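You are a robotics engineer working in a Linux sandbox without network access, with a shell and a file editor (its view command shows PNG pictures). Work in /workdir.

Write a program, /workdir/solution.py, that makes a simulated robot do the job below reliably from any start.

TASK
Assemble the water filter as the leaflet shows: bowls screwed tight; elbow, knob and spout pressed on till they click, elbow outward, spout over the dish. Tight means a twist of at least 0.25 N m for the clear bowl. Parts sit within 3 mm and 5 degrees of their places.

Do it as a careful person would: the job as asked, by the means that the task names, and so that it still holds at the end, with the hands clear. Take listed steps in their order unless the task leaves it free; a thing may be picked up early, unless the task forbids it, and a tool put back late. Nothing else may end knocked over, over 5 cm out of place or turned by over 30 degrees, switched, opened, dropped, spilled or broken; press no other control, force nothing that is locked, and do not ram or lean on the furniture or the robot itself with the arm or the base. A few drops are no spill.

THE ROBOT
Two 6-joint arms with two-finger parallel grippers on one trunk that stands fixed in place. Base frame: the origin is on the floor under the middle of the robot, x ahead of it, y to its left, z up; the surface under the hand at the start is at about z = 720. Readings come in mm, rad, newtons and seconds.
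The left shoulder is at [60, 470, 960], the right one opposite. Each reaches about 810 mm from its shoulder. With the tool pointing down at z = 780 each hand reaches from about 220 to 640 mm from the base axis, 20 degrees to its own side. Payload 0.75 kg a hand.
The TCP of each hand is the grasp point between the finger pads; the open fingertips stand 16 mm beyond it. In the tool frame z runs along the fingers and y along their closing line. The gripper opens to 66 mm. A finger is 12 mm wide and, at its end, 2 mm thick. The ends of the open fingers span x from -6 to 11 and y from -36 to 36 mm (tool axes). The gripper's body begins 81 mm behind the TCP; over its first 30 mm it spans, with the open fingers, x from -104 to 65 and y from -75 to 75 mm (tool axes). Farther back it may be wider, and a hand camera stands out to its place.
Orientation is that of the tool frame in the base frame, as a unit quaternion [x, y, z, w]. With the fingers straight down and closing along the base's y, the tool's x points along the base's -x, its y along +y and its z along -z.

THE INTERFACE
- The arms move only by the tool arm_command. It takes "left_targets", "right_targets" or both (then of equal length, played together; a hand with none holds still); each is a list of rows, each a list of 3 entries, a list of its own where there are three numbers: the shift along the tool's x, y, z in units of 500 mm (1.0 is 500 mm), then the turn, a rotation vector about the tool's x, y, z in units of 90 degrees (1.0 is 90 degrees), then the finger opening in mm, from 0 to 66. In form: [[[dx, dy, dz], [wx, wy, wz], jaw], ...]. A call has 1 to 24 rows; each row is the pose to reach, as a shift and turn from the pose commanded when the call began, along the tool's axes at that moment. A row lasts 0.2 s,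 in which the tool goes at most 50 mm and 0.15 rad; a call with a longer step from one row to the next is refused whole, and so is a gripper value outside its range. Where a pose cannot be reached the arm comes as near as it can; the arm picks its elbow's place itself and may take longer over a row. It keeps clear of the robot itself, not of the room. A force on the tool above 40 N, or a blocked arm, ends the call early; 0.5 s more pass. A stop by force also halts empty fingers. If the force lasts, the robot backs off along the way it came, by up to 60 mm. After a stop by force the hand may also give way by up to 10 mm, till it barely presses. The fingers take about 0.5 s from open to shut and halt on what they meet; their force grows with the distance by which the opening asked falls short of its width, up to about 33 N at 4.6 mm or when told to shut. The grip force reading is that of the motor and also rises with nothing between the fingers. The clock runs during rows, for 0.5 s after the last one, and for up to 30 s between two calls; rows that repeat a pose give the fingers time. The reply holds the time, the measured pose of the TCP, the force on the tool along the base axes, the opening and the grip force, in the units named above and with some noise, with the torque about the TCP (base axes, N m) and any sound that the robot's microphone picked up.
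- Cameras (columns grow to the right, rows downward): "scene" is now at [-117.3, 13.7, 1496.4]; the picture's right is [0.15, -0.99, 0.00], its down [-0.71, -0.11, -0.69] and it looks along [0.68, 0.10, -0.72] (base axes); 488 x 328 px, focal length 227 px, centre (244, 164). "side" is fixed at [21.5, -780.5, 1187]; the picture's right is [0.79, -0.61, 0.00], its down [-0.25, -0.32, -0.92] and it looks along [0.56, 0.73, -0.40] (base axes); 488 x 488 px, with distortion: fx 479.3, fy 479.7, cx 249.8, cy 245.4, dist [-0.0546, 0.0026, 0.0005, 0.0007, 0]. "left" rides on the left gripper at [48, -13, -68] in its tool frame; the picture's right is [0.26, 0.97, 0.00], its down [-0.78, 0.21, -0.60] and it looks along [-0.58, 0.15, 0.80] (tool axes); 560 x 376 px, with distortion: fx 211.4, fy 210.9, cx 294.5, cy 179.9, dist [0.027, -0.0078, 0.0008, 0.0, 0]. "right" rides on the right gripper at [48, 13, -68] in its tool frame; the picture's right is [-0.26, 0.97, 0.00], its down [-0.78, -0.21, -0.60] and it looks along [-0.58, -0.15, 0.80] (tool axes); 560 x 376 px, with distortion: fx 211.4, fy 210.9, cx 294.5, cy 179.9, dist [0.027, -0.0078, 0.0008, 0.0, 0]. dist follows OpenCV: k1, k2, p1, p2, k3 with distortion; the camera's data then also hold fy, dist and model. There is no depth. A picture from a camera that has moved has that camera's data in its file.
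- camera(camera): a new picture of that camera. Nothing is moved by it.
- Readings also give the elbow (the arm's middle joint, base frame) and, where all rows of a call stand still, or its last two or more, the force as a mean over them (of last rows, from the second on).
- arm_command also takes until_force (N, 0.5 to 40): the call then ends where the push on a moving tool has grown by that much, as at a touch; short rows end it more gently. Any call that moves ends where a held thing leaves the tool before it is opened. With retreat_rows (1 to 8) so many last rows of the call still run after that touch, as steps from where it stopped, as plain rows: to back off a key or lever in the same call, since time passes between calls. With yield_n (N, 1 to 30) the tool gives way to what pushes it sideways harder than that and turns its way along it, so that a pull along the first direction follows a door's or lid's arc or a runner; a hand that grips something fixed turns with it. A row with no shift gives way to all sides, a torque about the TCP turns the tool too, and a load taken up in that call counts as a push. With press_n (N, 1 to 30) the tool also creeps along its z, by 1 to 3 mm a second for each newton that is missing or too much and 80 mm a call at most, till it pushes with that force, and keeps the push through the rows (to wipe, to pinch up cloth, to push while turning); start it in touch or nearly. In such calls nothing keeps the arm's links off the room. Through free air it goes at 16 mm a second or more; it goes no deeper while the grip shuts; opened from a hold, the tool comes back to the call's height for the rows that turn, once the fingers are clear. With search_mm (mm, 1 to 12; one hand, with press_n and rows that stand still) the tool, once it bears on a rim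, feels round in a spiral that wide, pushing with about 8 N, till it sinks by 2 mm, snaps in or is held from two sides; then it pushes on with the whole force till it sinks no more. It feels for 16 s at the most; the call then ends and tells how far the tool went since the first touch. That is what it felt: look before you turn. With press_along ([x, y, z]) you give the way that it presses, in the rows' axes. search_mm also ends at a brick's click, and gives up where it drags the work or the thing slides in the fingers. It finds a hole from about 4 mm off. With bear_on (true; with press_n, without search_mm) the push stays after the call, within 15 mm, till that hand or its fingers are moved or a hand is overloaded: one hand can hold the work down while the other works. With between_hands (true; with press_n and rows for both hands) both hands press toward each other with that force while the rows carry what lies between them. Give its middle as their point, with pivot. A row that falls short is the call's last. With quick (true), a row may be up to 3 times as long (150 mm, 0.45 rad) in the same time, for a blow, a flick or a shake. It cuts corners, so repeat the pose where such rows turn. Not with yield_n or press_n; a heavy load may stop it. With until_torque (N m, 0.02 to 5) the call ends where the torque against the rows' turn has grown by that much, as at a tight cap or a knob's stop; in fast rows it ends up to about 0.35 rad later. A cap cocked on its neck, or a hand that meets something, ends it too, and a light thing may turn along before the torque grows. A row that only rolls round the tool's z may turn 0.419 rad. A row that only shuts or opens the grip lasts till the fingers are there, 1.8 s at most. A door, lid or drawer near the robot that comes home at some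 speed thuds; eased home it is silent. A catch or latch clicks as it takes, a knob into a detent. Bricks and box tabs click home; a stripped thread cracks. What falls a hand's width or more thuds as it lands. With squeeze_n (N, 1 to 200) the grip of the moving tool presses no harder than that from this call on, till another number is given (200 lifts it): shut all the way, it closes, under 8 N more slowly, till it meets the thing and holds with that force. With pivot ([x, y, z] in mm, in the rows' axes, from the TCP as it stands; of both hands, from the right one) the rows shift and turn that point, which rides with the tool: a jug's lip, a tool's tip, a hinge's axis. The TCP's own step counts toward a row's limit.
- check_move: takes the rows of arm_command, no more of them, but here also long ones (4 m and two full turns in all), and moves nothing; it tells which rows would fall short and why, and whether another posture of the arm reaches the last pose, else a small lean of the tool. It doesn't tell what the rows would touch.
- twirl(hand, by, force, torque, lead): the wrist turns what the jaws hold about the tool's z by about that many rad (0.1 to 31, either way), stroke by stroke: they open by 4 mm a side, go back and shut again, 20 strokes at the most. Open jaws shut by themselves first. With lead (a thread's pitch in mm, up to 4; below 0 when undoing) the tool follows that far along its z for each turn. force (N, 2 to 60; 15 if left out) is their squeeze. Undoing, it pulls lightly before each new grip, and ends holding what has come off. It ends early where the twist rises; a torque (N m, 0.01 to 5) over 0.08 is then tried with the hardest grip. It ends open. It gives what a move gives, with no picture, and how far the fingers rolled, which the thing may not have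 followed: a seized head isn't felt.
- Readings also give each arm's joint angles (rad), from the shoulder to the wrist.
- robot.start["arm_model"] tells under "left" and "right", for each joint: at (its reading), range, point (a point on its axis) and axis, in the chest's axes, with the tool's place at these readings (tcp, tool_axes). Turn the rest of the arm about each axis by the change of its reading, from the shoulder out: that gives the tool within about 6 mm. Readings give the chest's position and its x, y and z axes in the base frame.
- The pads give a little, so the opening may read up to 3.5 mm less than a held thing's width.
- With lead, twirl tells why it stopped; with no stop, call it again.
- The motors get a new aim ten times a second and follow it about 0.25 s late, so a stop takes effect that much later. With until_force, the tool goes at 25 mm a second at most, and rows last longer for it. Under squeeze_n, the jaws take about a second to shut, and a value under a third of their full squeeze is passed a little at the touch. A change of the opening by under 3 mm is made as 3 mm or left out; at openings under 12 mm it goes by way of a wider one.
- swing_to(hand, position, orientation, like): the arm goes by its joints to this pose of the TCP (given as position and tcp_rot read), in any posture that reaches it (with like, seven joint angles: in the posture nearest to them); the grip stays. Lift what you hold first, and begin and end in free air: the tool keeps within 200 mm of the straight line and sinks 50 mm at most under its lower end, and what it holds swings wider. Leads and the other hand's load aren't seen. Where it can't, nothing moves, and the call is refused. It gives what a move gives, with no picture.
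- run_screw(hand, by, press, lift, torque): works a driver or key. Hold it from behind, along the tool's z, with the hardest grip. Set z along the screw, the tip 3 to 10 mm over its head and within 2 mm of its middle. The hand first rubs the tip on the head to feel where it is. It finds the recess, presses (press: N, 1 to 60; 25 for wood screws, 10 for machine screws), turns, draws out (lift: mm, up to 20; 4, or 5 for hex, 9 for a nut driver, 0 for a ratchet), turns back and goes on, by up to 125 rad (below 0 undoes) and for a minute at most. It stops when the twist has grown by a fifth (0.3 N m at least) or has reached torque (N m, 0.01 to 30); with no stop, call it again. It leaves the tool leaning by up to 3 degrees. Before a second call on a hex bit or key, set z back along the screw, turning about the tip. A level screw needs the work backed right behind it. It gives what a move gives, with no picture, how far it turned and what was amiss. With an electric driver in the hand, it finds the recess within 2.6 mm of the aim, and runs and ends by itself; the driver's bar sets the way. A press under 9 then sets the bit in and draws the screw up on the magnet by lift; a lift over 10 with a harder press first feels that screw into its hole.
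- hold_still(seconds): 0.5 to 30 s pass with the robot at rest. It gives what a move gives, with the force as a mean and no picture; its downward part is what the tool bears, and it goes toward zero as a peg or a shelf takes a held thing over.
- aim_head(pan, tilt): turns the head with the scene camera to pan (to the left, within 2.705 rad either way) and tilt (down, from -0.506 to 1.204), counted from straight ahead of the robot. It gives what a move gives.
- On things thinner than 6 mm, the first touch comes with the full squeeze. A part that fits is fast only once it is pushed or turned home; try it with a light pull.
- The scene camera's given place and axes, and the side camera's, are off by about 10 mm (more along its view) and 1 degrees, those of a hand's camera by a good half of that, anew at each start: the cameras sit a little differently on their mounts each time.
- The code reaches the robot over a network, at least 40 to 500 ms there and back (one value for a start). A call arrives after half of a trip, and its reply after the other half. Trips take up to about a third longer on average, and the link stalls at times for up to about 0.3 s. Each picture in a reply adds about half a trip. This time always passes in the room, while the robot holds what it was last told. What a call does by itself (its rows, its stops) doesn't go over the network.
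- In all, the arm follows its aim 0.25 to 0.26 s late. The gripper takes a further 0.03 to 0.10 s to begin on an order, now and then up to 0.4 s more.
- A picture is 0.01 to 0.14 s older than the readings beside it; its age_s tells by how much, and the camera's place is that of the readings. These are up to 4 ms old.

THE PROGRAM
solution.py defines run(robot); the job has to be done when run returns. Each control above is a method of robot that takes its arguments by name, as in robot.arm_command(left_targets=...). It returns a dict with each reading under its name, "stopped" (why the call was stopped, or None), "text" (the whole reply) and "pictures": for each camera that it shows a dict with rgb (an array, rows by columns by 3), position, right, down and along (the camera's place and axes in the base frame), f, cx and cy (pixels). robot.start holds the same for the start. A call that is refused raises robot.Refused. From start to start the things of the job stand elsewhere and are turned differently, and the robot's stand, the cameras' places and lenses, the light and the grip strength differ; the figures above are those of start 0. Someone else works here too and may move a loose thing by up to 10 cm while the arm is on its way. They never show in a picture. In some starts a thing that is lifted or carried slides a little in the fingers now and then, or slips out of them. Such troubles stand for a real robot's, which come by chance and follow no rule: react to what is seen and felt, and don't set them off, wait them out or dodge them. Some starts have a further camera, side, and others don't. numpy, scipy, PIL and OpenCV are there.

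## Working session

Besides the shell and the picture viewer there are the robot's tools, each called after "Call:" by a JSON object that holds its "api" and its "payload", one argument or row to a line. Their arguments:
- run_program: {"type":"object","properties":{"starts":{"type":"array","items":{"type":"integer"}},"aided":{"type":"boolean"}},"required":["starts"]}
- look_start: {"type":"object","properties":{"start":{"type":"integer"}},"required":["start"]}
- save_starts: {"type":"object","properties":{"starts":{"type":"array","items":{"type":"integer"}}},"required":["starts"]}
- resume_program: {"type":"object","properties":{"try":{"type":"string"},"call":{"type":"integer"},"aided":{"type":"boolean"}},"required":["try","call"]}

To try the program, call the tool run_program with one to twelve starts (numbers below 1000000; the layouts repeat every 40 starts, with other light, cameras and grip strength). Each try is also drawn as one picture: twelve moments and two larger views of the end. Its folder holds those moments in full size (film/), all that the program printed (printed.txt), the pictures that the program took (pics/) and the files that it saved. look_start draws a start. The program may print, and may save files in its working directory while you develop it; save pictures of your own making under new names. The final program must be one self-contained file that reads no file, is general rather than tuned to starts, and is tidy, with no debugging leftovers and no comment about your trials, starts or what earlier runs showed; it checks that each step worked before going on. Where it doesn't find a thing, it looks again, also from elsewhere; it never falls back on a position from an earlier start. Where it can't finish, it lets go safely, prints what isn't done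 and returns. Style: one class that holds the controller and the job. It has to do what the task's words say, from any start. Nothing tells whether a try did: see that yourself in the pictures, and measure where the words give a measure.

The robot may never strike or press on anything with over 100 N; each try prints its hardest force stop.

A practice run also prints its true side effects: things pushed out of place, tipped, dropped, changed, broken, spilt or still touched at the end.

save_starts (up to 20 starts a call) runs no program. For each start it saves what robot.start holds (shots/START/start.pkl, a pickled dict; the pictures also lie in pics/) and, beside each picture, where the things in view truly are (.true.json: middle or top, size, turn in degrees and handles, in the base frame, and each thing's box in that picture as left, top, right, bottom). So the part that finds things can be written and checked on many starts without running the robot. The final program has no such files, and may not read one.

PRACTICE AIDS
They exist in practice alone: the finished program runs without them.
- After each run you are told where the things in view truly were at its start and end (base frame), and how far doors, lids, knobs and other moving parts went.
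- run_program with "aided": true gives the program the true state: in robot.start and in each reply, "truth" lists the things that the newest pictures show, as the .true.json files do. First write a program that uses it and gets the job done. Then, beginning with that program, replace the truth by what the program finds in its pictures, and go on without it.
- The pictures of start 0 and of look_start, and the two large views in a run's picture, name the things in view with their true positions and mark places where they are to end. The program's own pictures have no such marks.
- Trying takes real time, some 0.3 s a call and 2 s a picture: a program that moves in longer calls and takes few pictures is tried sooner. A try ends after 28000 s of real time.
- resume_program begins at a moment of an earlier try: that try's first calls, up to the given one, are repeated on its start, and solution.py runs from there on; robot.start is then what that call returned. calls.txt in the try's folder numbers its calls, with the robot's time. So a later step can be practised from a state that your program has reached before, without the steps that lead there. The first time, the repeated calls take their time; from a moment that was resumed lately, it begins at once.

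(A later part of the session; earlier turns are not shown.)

```bash
cd /workdir && wc -l dev/src/*.py && cat dev/src/g_handle.py
```

```text
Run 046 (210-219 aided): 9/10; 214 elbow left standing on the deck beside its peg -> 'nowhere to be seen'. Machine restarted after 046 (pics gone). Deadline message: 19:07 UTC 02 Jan
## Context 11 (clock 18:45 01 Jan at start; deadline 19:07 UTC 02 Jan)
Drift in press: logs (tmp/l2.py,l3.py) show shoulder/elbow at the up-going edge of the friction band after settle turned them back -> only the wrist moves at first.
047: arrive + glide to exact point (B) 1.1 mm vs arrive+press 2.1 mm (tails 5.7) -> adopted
   162 dev/src/a_geo.py
   346 dev/src/b_vis.py
   240 dev/src/c_models.py
   333 dev/src/d_robot.py
    99 dev/src/e_find.py
   321 dev/src/f_plan.py
   512 dev/src/g_handle.py
  2013 total

    # ------------------------------------------------------------ taking and putting

    def screens(self, thing):
        """The shapes that may hide a thing, or the base, from a camera."""
        near = [(other.kind.form, other.pose) for other in self.things
                if other is not thing and other.pose is not None and other.name != 'ring']
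        return near + ([(BASE.form, self.base)] if thing else [])

    def refit(self, views, thing, guess, mm, degrees, reaches):
        """Fits a resting thing that may be off by mm sideways and upward, and by degrees of tilt and yaw."""
        known = belief(np.repeat(mm, (2, 1)), np.repeat(degrees, (2, 1)), inv(guess) @ shift(guess[:3, 3]))
        return fit(views, thing.kind.form, guess, known, reaches, self.screens(thing))

    def grip(self, move):
        """Looks at a thing from ever closer and grips it."""
        arm, thing, hold = move.arm, move.thing, move.grip
        arm.jaw, thing.in_doubt = opening_for(move.width), True
        height, tilt = dict(spout=(1.3, 1), elbow=(1.5, 4), ring=(4, 4)).get(thing.name, (1.5, 1.5))
        self.travel(arm, self.solve(arm, thing.pose @ hold @ shift(-STAND_OFF * Z)))
        for back, slide, reaches in ((25, 10, (14, 8, 5, 3, 2)), (0, 3, (6, 3, 2))):
            view = self.look(arm)
            result = self.refit([view], thing, thing.pose, (slide if thing.seat is None else 1.5, height), (tilt, slide), reaches)
            self.note('close', thing.name, result.share, result.count, untwist(inv(thing.pose) @ result.pose) * [1, 1, 1, 57, 57, 57], view=view, fits=[result])
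            if result.share < thing.kind.clarity:
                raise Trouble(f'the {thing.name} is not where it was')
            thing.pose = result.pose
            if back:
                self.glide(arm, thing.pose @ hold @ shift(-back * Z))
        goal = thing.pose @ hold
        too_low = max(TABLE + 1 - carry(goal, hand_balls(arm.side, arm.jaw)[:, :3])[:, 2].min(), 0)
        goal[2, 3] += too_low
        try:
            self.arrive(arm, goal, 8 * Z, goal[:3, 2], 0.9)
        except OutOfReach:
            if norm((self.tool(arm) - goal)[:3, 3]) > move.width / 3:
                raise
        if too_low > 2:
            self.press(arm, 1, 4)
        self.set_jaw(arm, 0, squeeze_n=200)
        self.note('gripped', self.reading(arm, 'width'), self.reading(arm, 'grasp_force'))
        if not max(move.width - 7, 1.5) < self.reading(arm, 'width') < move.width + 1.8:
            raise Trouble(f'the fingers missed the {thing.name}')
        pose = inv(self.tool(arm)) @ thing.pose
        pose[1, 3] -= carry(pose @ hold, PAD)[1]
        arm.load = NS(thing=thing, pose=pose, width=move.width, origin=self.tool(arm))

    def check_load(self, arm):
        """Sees how the load sits between the pads, where it may have slid or swung."""
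        load, view = arm.load, self.look(arm)
        if not max(load.width - 7, 1.5) < view.width < load.width + 4:
            raise Trouble(f'the {load.thing.name} has slipped')
        guess, pads, kind = view.tool @ load.pose, inv(load.pose) @ shift(PAD), load.thing.kind
        if load.thing.name == 'spout' and load.thing.seat is not None:
            result = fit_arc([view], kind.form, guess, 14)
            seen = result.merit > 0.25
        else:
            mm, degrees = ((2, 0.4, 2), (2, 3, 1.5)) if load.thing.name == 'spout' else ((3, 0.4, 3), (1.5, 5, 1.5))
            results = [fit([view], kind.form, guess, belief(mm, degrees, pads), reaches)
                       for reaches in ((4, 3, 2), (16, 9, 5, 3, 2))]
            result = max(results, key=lambda result: result.count)
            seen = result.share > min(kind.clarity, 0.4)
        self.note('held', load.thing.name, result.share, result.count, untwist(inv(guess) @ result.pose) * [1, 1, 1, 57, 57, 57], self.reading(arm, 'width'), view=view, fits=[result])
        if seen:
            load.pose = inv(view.tool) @ result.pose
        load.thing.pose = view.tool @ load.pose
        return view

    def check_swing(self, arm):
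        """Sees from the other hand how the spout has swung between the pads, since their own camera looks along that swing.

        Tells whether to go on: not if the spout is missing from a clear view, unless new grips have not helped.
        """
        load, view = arm.load, self.look(self.arms[arm.side > 0])
        guess, hinge = self.tool(arm) @ load.pose, inv(load.pose) @ shift(PAD) @ spin(0, np.pi / 2)
        result = fit_arc([view], load.thing.kind.form, guess, 44, self.screens(load.thing), hinge)
        swing = untwist(inv(guess @ hinge) @ result.pose @ hinge)[5]
        self.note('swing', result.merit, result.share, np.degrees(swing), untwist(inv(guess) @ result.pose) * [1, 1, 1, 57, 57, 57], view=view, fits=[result], extra=dict(guess=guess, hinge=hinge))
        seen = result.merit > 0.28 and result.share > 0.48
        if seen:
            load.pose = load.pose @ hinge @ spin(2, swing) @ inv(hinge)
        return seen or visibility(view, carry(guess, load.thing.kind.room.balls[:, :3])) < 0.7 or len(load.thing.tried) > 4

    def watch(self, arm):
        """Brings the other hand to where it sees what this one holds."""
        other, tool = self.arms[arm.side > 0], self.tool(arm)
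        other.jaw, arm.load.thing.pose = 66.0, tool @ arm.load.pose
        target = carry(arm.load.thing.pose, [20, 0, 60])
        tour = self.viewpoints(other, target[None], 12, (190, 380), 1.3)
        if tour:
            sights = target - (self.tool(other, np.array(tour)) @ other.mount)[:, :3, 3]
            with suppress(OutOfReach):
                self.travel(other, tour[np.argmax(norm(cross(sights, cross(tool[:3, 1], Z))) / dot(sights, sights))])
        if not self.check_swing(arm):
            raise Trouble('the spout does not show where it should in the fingers')

    def track_base(self, *views):
        """Follows the base, which slides under a light push, and all that sits on it. Returns its pose as the views have it."""
        result = fit(views, BASE.form, self.base, belief((4, 4, 2), (0.4, 0.4, 0.8)), (10, 6, 3, 2), self.screens(None))
        in_sight = sum(len(edges.points) for edges in result.edges)
        if len(views) == 1 and (in_sight < 25 or in_sight < 90 and 0.25 < result.share < 0.7):
            self.note('weak base', in_sight, result.share)
            return self.base
        if result.share < 0.7:
            starts = [*self.base @ shift(circle(16, 0, 6))] + ([self.spot_base(views)] if len(views) > 1 else [])
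            results = [fit(views, BASE.form, start, belief((15, 15, 2), (0.4, 0.4, 4)), (24, 16, 10, 6, 3, 2), self.screens(None)) for start in starts]
            result = max([result] + [other for other in results if other.count > 35], key=lambda result: result.merit)
< truncated lines 177-293 >
...    return
            poses = links(arm.root, arm.aim)[-1] @ shift(TIP) @ spin(1, 0.25 * np.sin(np.linspace(0, 2 * np.pi, 17)[1:])) @ shift(-TIP)
            self.send(arm, joints_for(arm.root, poses))
            self.note('rocked', (self.tool(arm) - start)[:3, 3], self.reading(arm, 'wrist_force'))
            self.relax(arm)
        raise Trouble('a finger is caught in the ring')

    def wipe_ring(self, ring, pose):
        """Wipes the high side of a cocked ring off the neck's rim with the shut fingertips.

        If the ring has slid away, its low side is pushed up to the neck instead.
        """
        out = unit(-pose[:3, 2] * [1, 1, 0])
        low = (pose[:3, 3] - ring.pose[:3, 3] - 25 * out) * [1, 1, 0]
        start, way = 25.5 * out + (NECK_TOP - DECK + 8) * Z, 6 * out
        if norm(low) > 30.5:
            start, way = low + 6 * unit(low) + 9 * Z, 26 * unit(low) - low
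        spot = frame(ring.pose[:3, 3] + start, Z, way)
        lean, aside, roll = np.radians(mesh((-10, 0, 10, 20, 30), (-30, -15, 0, 15, 30), (0, 180)))
        poses = spot @ spin(0, aside) @ pointing(np.zeros(3), 0, lean, roll) @ shift(-TIP)
        arm, tool = self.best_pose(poses, 3 * np.abs(aside) + 6 * np.abs(lean - 0.1), 0, ring)
        arm.jaw, base = 0.0, self.base
        self.travel(arm, self.solve(arm, shift(30 * Z) @ tool))
        self.arrive(arm, self.track_base(self.look(arm)) @ inv(base) @ tool, TIP, -Z)
        self.press(arm, 3, 4)
        self.note('wipe', carry(inv(spot) @ self.tool(arm), TIP), self.reading(arm, 'wrist_force'))
        self.press(arm, 3, 8, aside=way)
        self.note('wipe', carry(inv(spot) @ self.tool(arm), TIP), self.reading(arm, 'wrist_force'))
        self.back_off(arm, LIFT * Z + 4 * unit(start * [1, 1, 0]))

    def press_home(self, thing):
        """Takes a part that stands on its peg, turns it toward its place and, once there, presses it on."""
        move = self.plan_turn(thing)
        self.note('turn', move.arm.name, move.cost, np.degrees(move.yaws[[0, -1]]), np.degrees(angle((thing.pose @ move.grip)[:3, 2], -Z)), move.arrives)
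        self.grip(move)
        arm, load = move.arm, move.arm.load
        load.origin, eased = None, shift((thing.pose[2, 3] - TABLE - DECK + 3) * Z)
        if not (thing.pressed and abs(move.yaws[0]) < 0.06):
            yaws = spin(2, np.linspace(*move.yaws[[0, -1]], 5 * len(move.yaws)))
            self.follow(arm, self.solve(arm, eased @ self.base @ thing.seat @ yaws @ inv(load.pose)), 10)
            for look in range(3 * move.arrives):
                seat = self.track_base(self.check_load(arm)) @ thing.seat @ yaws[-1]
                if look and abs(yaw_of(inv(seat) @ thing.pose)) < np.radians(1.5):
                    break
                self.settle(arm, eased @ seat @ inv(load.pose), PAD, Z, 1.2)
        if move.arrives:
            self.press(arm, 4, 4)
            self.note('lowered', thing.name, untwist(inv(self.base @ thing.seat) @ self.tool(arm) @ load.pose) * [1, 1, 1, 57, 57, 57], self.reading(arm, 'wrist_force'))
            thing.fast, thing.pressed = self.push_till_click(arm, load.pose[:3, 3]), thing.name == 'spout'
        self.release(arm)
        thing.in_doubt = False

    def screw(self, bowl):
        """Runs a bowl down its thread, stroke by stroke, and tightens it. The light grip slips at the thread's end."""
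        arm, stroke = self.stroke_for(bowl)
        arm.jaw, turned = 66.0, 0.0
        self.travel(arm, self.solve(arm, shift(35 * Z) @ self.base @ bowl.seat @ stroke[0]))
        sinking = shift(np.outer(np.linspace(0, 1 + PITCH * len(stroke) / 36, len(stroke)), -Z))
        while turned < 5:
            seat = self.track_base(self.look(arm)) @ bowl.seat
            self.glide(arm, seat @ stroke[0], 8)
            self.settle(arm, seat @ stroke[0], 8 * Z, Z, 1.2)
            self.set_jaw(arm, 0, squeeze_n=12)
            if not 45 < self.reading(arm, 'width') < 56:
                self.set_jaw(arm, 66)
                break
            stopped = self.follow(arm, self.solve(arm, seat @ sinking @ stroke)[1:], until_torque=0.14)
            count = norm(untwist(inv(seat @ stroke) @ self.tool(arm))[:, 3:]).argmin()
            turned += max(count, 1) / 36
            self.note('stroke', turned, self.twist_felt(arm), self.reading(arm, 'wrist_force'), self.reading(arm, 'width'), bool(stopped))
            bowl.fast = bool(stopped or self.twist_felt(arm) > 0.2) and self.tighten(arm)
            self.set_jaw(arm, 66)
            if bowl.fast:
                break
            self.follow(arm, self.solve(arm, seat @ stroke[count::-1]))
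        self.back_off(arm, LIFT * Z)

    def tighten(self, arm):
        """Rolls the wrist on in small steps with the full grip. Tells whether the twist rose far enough."""
        self.set_jaw(arm, 0, squeeze_n=200)
        for _ in range(30):
            before = self.twist_felt(arm)
            step = np.clip(0.8 * GIVE[5] * (TIGHT + 0.06 - before), 0.002, 0.012)
            self.send(arm, np.tile(arm.aim + [0, 0, 0, 0, 0, step], (3, 1)))
            self.note('tighten', self.twist_felt(arm), self.joints(arm)[5] * 57)
            if before + self.twist_felt(arm) > 2 * TIGHT:
                return True
        return False

    def inspect(self, thing):
        """Sees how a thing lies at its seat, from several sides unless the first look is good.

        Tells whether it is in its place, and its pose if it is there at all.
        """
        kind, others, yaw = thing.kind, self.screens(thing), yaw_of(inv(self.base @ thing.seat) @ thing.pose)
        starts, known = [UPRIGHT], belief((1, 1, 4), (1.5, 1.5, 10))
        if thing.name == 'ring':
            starts, known = [UPRIGHT, *COCKED], belief(1, 1.5)
        elif thing.name == 'elbow':
            starts = spin(2, yaw + np.radians([0] if thing.fast else np.arange(-24, 25, 8)))
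        for again in [True] if thing.name == 'spout' else [False, True]:
            away = np.add((130, 190), kind.middle[2] / 2)
            views = self.views_of(carry(thing.pose, kind.middle), 3, away=away) if again else [self.look(self.last_arm)]
            seat = self.track_base(*views) @ thing.seat
            if thing.name == 'spout':
                result = fit_arc(views, kind.form, seat @ spin(2, yaw), 180, others)
            else:
                results = [fit(views, kind.form, seat @ start, known, (6, 4, 3, 2), others) for start in starts]
                result = max(results, key=lambda result: result.merit)
            error = untwist(inv(seat) @ result.pose)
            self.note('inspect', thing.name, result.share, result.count, error * [1, 1, 1, 57, 57, 57], view=views[0], fits=[result])
            error[2] = max(error[2], error[2] / 2)  # Nothing can lie below its seat.
            seen = result.share > kind.clarity and result.count > 15
            seated = seen and norm(error[:3]) < 2.5 and norm(error[3:5 if kind.symmetric else 6]) < np.radians(4)
            if seated or again:
                return seated, result.pose if seen else None

    # ------------------------------------------------------------ the job

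    def carry_out(self, move):
        """Takes a thing and leaves it in its seat or at a stopover."""
        arm, thing = move.arm, move.thing
        self.note('move', thing.name, arm.name, move.cost, np.degrees(angle((thing.pose @ move.grip)[:3, 2], -Z)), np.degrees(angle(move.put[:3, 2], -Z)), move.width, move.stopover is None)
        thing.tried.append((arm, thing.pose @ move.grip))
        self.grip(move)
        self.glide(arm, shift(self.lift_for(thing) * Z) @ self.tool(arm))
        self.check_load(arm)
        if move.stopover is not None:
            self.set_down(arm, self.hover(move))
            thing.pose = move.stopover
        else:
            if thing.name == 'ring':
                self.hook_ring(move)
            else:
                self.lower_in(move)
                arm.load.origin = None
                thing.fast = thing.name in ('elbow', 'knob') and self.push_till_click(arm, arm.load.pose[:3, 3])
                self.release(arm)
            self.assume_seated(thing, move.seat)
        thing.in_doubt = False

    def assume_seated(self, thing, seat):
        place = self.base @ seat
        thing.seat, thing.pose = seat, place if thing.kind.symmetric else frame(place[:3, 3], Z, thing.pose[:3, 0])

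    def free_seats(self, name):
        return [seat for part, seat in STEPS if part == name and not any(thing.seat is seat for thing in self.things)]

    def finish(self, thing):
        """Works on a thing that was left in its seat. Tells whether it is done; if it has to be taken anew, it loses its seat."""
        if thing.name == 'bowl' and not thing.fast:
            self.screw(thing)
        seated, pose = self.inspect(thing)
        if thing.fast or seated and thing.name not in PRESS_FITS + ('bowl',):
            if not seated:
                print(f'The {thing.name} is fast, but does not look quite in its place.')
            return True
        if pose is None:
            thing.seat, thing.in_doubt = None, True
        elif thing.name == 'ring':
            self.wipe_ring(thing, pose)
        elif thing.name in PRESS_FITS:
            thing.pose = pose
            self.press_home(thing)
        else:
            thing.seat, thing.pose = None, pose
        return False

    def free_hands(self):
        """Puts back what a hand still carries, and draws the hands out from among the parts."""
        for arm in self.arms:
            if arm.load and arm.load.origin is not None and self.reading(arm, 'width') > 1.5:
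                self.travel(arm, self.solve(arm, shift(LIFT * Z) @ arm.load.origin))
                self.set_down(arm, arm.load.origin)
            arm.load = None
            if self.tool(arm)[2, 3] < TABLE + 190:
                self.set_jaw(arm, opening_for(self.reading(arm, 'width')))
                self.back_off(arm, 15 * Z - 30 * self.tool(arm)[:3, 2])

    def review(self):
        """Looks over the table, and puts in doubt each loose part that does not show where it was."""
        views = [view for arm in self.arms for view in self.overview(arm, 1.0)]
        for thing in self.things:
            if thing.name in dict(STEPS) and thing.seat is None and thing.pose is not None:
                near = self.nearest_views(views, thing.kind.room, thing.pose)
                thing.in_doubt |= self.refit(near, thing, thing.pose, (3, 1.5), (1.5, 3), (4, 3, 2)).share < 0.42

    def recover(self, mishaps):
        """Frees the hands after a mishap, and finds the base and all that is in doubt. What was lost over its seat may lie in it."""
        self.free_hands()
        self.track_base(*self.views_of(self.base[:3, 3], 3, 80, (220, 300)))
        if mishaps and isinstance(mishaps[-1], Blocked):
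            self.review()
        for thing in self.things:
            if thing.in_doubt and thing.seat is None:
                below = [seat for seat in self.free_seats(thing.name) if mishaps and thing.pose is not None
                         and norm((self.base @ seat - thing.pose)[:2, 3]) < 22]
                if below:
                    self.assume_seated(thing, below[0])
                else:
                    self.seek(thing)
            thing.in_doubt = False

    def persist(self, attempt, *arguments):
        """Repeats an attempt till it tells of success, setting things right after each mishap."""
        mishaps = []
        for _ in range(16):
            try:
                if self.things and mishaps or any(thing.in_doubt for thing in self.things):
                    self.recover(mishaps)
                if attempt(*arguments):
                    return
                mishaps = []
            except (Trouble, self.robot.Refused) as mishap:
                self.note('trouble', mishap)
                print(f'Mishap: {mishap}.')
                mishaps.append(mishap)
                if len(mishaps) > 5:
                    break
        raise Trouble(mishaps[-1] if mishaps else 'it would not go')

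    def loose(self, name):
        """The parts of a kind that are still to be fitted, as far as they can be found."""
        things = [thing for thing in self.named(name) if thing.seat is None]
        if all(thing.pose is None for thing in things):
            self.survey(things)
        if all(thing.pose is None for thing in things):
            raise Trouble(f'the {name} is nowhere to be seen')
        return [thing for thing in things if thing.pose is not None]

    def fit_part(self, name, seat):
        """Takes a step of the leaflet one stage on. Tells whether it is done."""
        for thing in self.things:
            if thing.seat is seat:
                return self.finish(thing)
        things = self.loose(name)
        move = self.next_move(things, seat)
        if move:
            self.carry_out(move)
        else:
            self.shove(things)
        return False

    def clear_early(self, thing):
        """Moves a part that the growing filter would shut in to a roomier place, while it can still be reached."""
        if thing.pose is None or distance(BASE.room, carry(inv(self.base) @ thing.pose, thing.kind.middle)) > 130:
            return True
        cost = self.plan(thing, *self.outlook(thing)).cost
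        move = self.plan(thing, *self.outlook(thing), early=True) if cost > 4.5 else None
        if move and move.cost < cost - 1:
            self.carry_out(move)
        return True

    def prepare(self):
        """Calibrates the arms and finds all that stands on the table."""
        views = self.calibrate()
        self.things = [NS(name=name, kind=KINDS[name], pose=None, seat=None, fast=False, pressed=False, in_doubt=False, tried=[])
                       for name in [*KINDS] + 2 * ['ring', 'bowl']]
        self.survey(self.things, views)
        self.unseen = []
        return True

    def withdraw(self):
        """Sets down what a hand still carries and takes both hands clear."""
        with suppress(Trouble, self.robot.Refused):
            self.free_hands()
        for arm in self.arms:
            with suppress(Trouble, self.robot.Refused):
                self.travel(arm, arm.home)

    def assemble(self):
        """Does the leaflet's steps in their order, as far as they can be done."""
        to_do = list(STEPS)
        try:
            self.persist(self.prepare)
            for thing in self.things:
                if thing.name in MOVABLE:
                    self.persist(self.clear_early, thing)
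            while to_do:
                self.persist(self.fit_part, *to_do[0])
                to_do.pop(0)
            print('The filter is assembled.')
        except Trouble as trouble:
            print(f'Stopped: {trouble}. Not fitted: {", ".join(name for name, _ in to_do)}.')
        self.withdraw()


def run(robot):
    FilterAssembly(robot).assemble()
```

```bash
cd /workdir && sed -n 112,236p dev/src/g_handle.py
```

```text
        for thing in self.things:
            if thing.seat is not None:
                thing.pose = self.base @ inv(before) @ thing.pose
        return result.pose

    def hover(self, move):
        """Brings the load over where it is to go, and returns the tool pose that would put it there."""
        arm, kind, to_seat = move.arm, move.thing.kind, move.stopover is None
        place, stands_spout = self.base @ move.seat if to_seat else move.stopover, to_seat and move.thing.name == 'spout'
        if kind.symmetric or stands_spout:
            place = frame(place[:3, 3], place[:3, 2], (move.put @ arm.load.pose)[:3, 0])
        seat, above = inv(self.base) @ place, shift((kind.rise if to_seat else LIFT) * Z)
        self.travel(arm, self.solve(arm, above @ place @ inv(arm.load.pose)))
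        if stands_spout:
            self.watch(arm)
        view = self.check_load(arm)
        goal = (self.track_base(view) @ seat if to_seat else place) @ inv(arm.load.pose)
        if stands_spout:
            mouth, leans = shift(arm.load.pose[:3, 3]), np.radians([0, 4, -4, 8, -8])
            goals = goal @ mouth @ spin(1, leans) @ inv(mouth)
            costs = self.pose_costs(arm, goals, move.width, kind.rise, self.obstacles([move.thing])) + 40 * np.abs(leans)
            if costs.min() > 14:
                raise Trouble('the spout has swung too far in the fingers')
            goal = goals[costs.argmin()]
        self.glide(arm, above @ goal)
        return goal

    def back_off(self, arm, way):
        self.glide(arm, shift(way) @ self.tool(arm))
        self.swing(arm, self.joints(arm))

    def release(self, arm):
        load, arm.load = arm.load, None
        load.thing.pose = self.tool(arm) @ load.pose
        self.set_jaw(arm, opening_for(load.width))
        self.back_off(arm, -STAND_OFF * self.tool(arm)[:3, 2])

    def set_down(self, arm, goal):
        """Lowers the load till it bears, and lets go."""
        self.arrive(arm, shift(8 * Z) @ goal, arm.load.pose[:3, 3], -Z, 2)
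        self.press(arm, 4, 7)
        self.release(arm)

    def lower_in(self, move):
        """Lowers the load into its seat or onto its peg, feeling round for it if it stops on the rim."""
        arm, kind, spout = move.arm, move.thing.kind, move.thing.name == 'spout'
        entered = kind.drop + max(kind.mouth / 2, 4)
        under_rim, over_rim = (kind.mouth - 2.5, kind.mouth + 4.5) if spout else (entered, kind.mouth + 14)

        def offset():
            self.note('lowered', move.thing.name, untwist(inv(seat) @ self.tool(arm) @ arm.load.pose) * [1, 1, 1, 57, 57, 57], self.reading(arm, 'wrist_force'), self.reply['stopped'])
            return (self.tool(arm) @ arm.load.pose - seat)[:3, 3]

        for _ in range(3):
            goal = self.hover(move)
            seat = goal @ arm.load.pose
            self.arrive(arm, shift((kind.mouth + 7) * Z) @ goal, arm.load.pose[:3, 3], -Z)
            self.glide(arm, shift((kind.mouth - 3) * Z - offset()) @ self.tool(arm), 4)
            self.press(arm, 4, 9 if spout else 6)
            if under_rim < offset()[2] < over_rim:
                self.press(arm, 4, 7, search_mm=4)
            if spout and offset()[2] < under_rim and norm(offset()[:2]) < 6:
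                self.rock(arm, carry(arm.load.pose, 7 * Z))
            upright = not spout or self.check_swing(arm) and (self.tool(arm) @ arm.load.pose)[2, 2] > 0.96
            if upright and offset()[2] < entered and norm(offset()[:2]) < 10:
                return
            self.back_off(arm, (kind.rise - offset()[2]) * Z)
        raise Blocked(f'the {move.thing.name} does not go into its seat')

    def shove(self, things):
        """Pushes one of these parts out of a place where no hand can take it."""
        for thing in things:
            thing.in_doubt = True
        for shove in filter(None, map(self.plan_shove, things)):
            arm, start, way = shove.arm, shove.start, shove.way
            self.note('shove', shove.thing.name, arm.name, shove.cost, start[:3, 3], way)
            arm.jaw = opening_for(0)
            self.travel(arm, self.solve(arm, start @ shift(-STAND_OFF * Z)))
            self.arrive(arm, start, TIP, start[:3, 2], 2)
            self.glide(arm, shift(way) @ start, 8, until_force=12)
            shove.thing.pose = shift(way) @ shove.thing.pose
            self.back_off(arm, -10 * unit(way) - STAND_OFF * start[:3, 2])
            return
        raise Trouble(f'no hand can bring the {things[0].name} to its seat')

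    # ------------------------------------------------------------ the joints of the filter

    def hook_ring(self, move):
        """Hooks the ring's far side over the neck, draws it snug, levels it and lets it fall."""
        arm, goal = move.arm, self.hover(move)
        centre = (goal @ arm.load.pose)[:3, 3]
        held = unit((carry(goal, PAD) - centre) * [1, 1, 0])
        far = frame(centre - 25 * held, Z, held)
        stages = [far @ shift([-slack, 0, NECK_TOP - DECK + height]) @ spin(1, -tilt) @ inv(far) @ goal
                  for tilt, height, slack in ((HOOK, 5, 2.5), (HOOK, -4.5, 2.5), (HOOK, -4.5, -3), (0.62 * HOOK, -4.3, -4))]
        self.arrive(arm, stages[0], arm.load.pose[:3, 3], -Z)
        for stage in stages[1:]:
            self.glide(arm, stage, 3)
            self.note('hook', untwist(inv(far) @ self.tool(arm) @ inv(goal) @ far) * [1, 1, 1, 57, 57, 57] - [0, 0, NECK_TOP - DECK, 0, 0, 0], self.reading(arm, 'wrist_force'))
        self.relax(arm)
        arm.load = None
        self.set_jaw(arm, 16)
        self.work_loose(arm)
        self.back_off(arm, 20 * Z)

    def work_loose(self, arm):
        """Raises the fingers off a ring. If one is pinched between ring and neck, the hand stays behind and is rocked till it is free."""
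        start = self.tool(arm)
        for attempt in range(7):
            self.glide(arm, shift(20 * Z) @ start)
            self.note('raised', (self.tool(arm) - start)[:3, 3], self.reading(arm, 'wrist_force'))
            if self.tool(arm)[2, 3] > start[2, 3] + 12 and self.reading(arm, 'wrist_force')[2] > -4 - attempt / 3:
                return
            poses = links(arm.root, arm.aim)[-1] @ shift(TIP) @ spin(1, 0.25 * np.sin(np.linspace(0, 2 * np.pi, 17)[1:])) @ shift(-TIP)
            self.send(arm, joints_for(arm.root, poses))
            self.note('rocked', (self.tool(arm) - start)[:3, 3], self.reading(arm, 'wrist_force'))
            self.relax(arm)
        raise Trouble('a finger is caught in the ring')

    def wipe_ring(self, ring, pose):
        """Wipes the high side of a cocked ring off the neck's rim with the shut fingertips.

        If the ring has slid away, its low side is pushed up to the neck instead.
        """
        out = unit(-pose[:3, 2] * [1, 1, 0])
```

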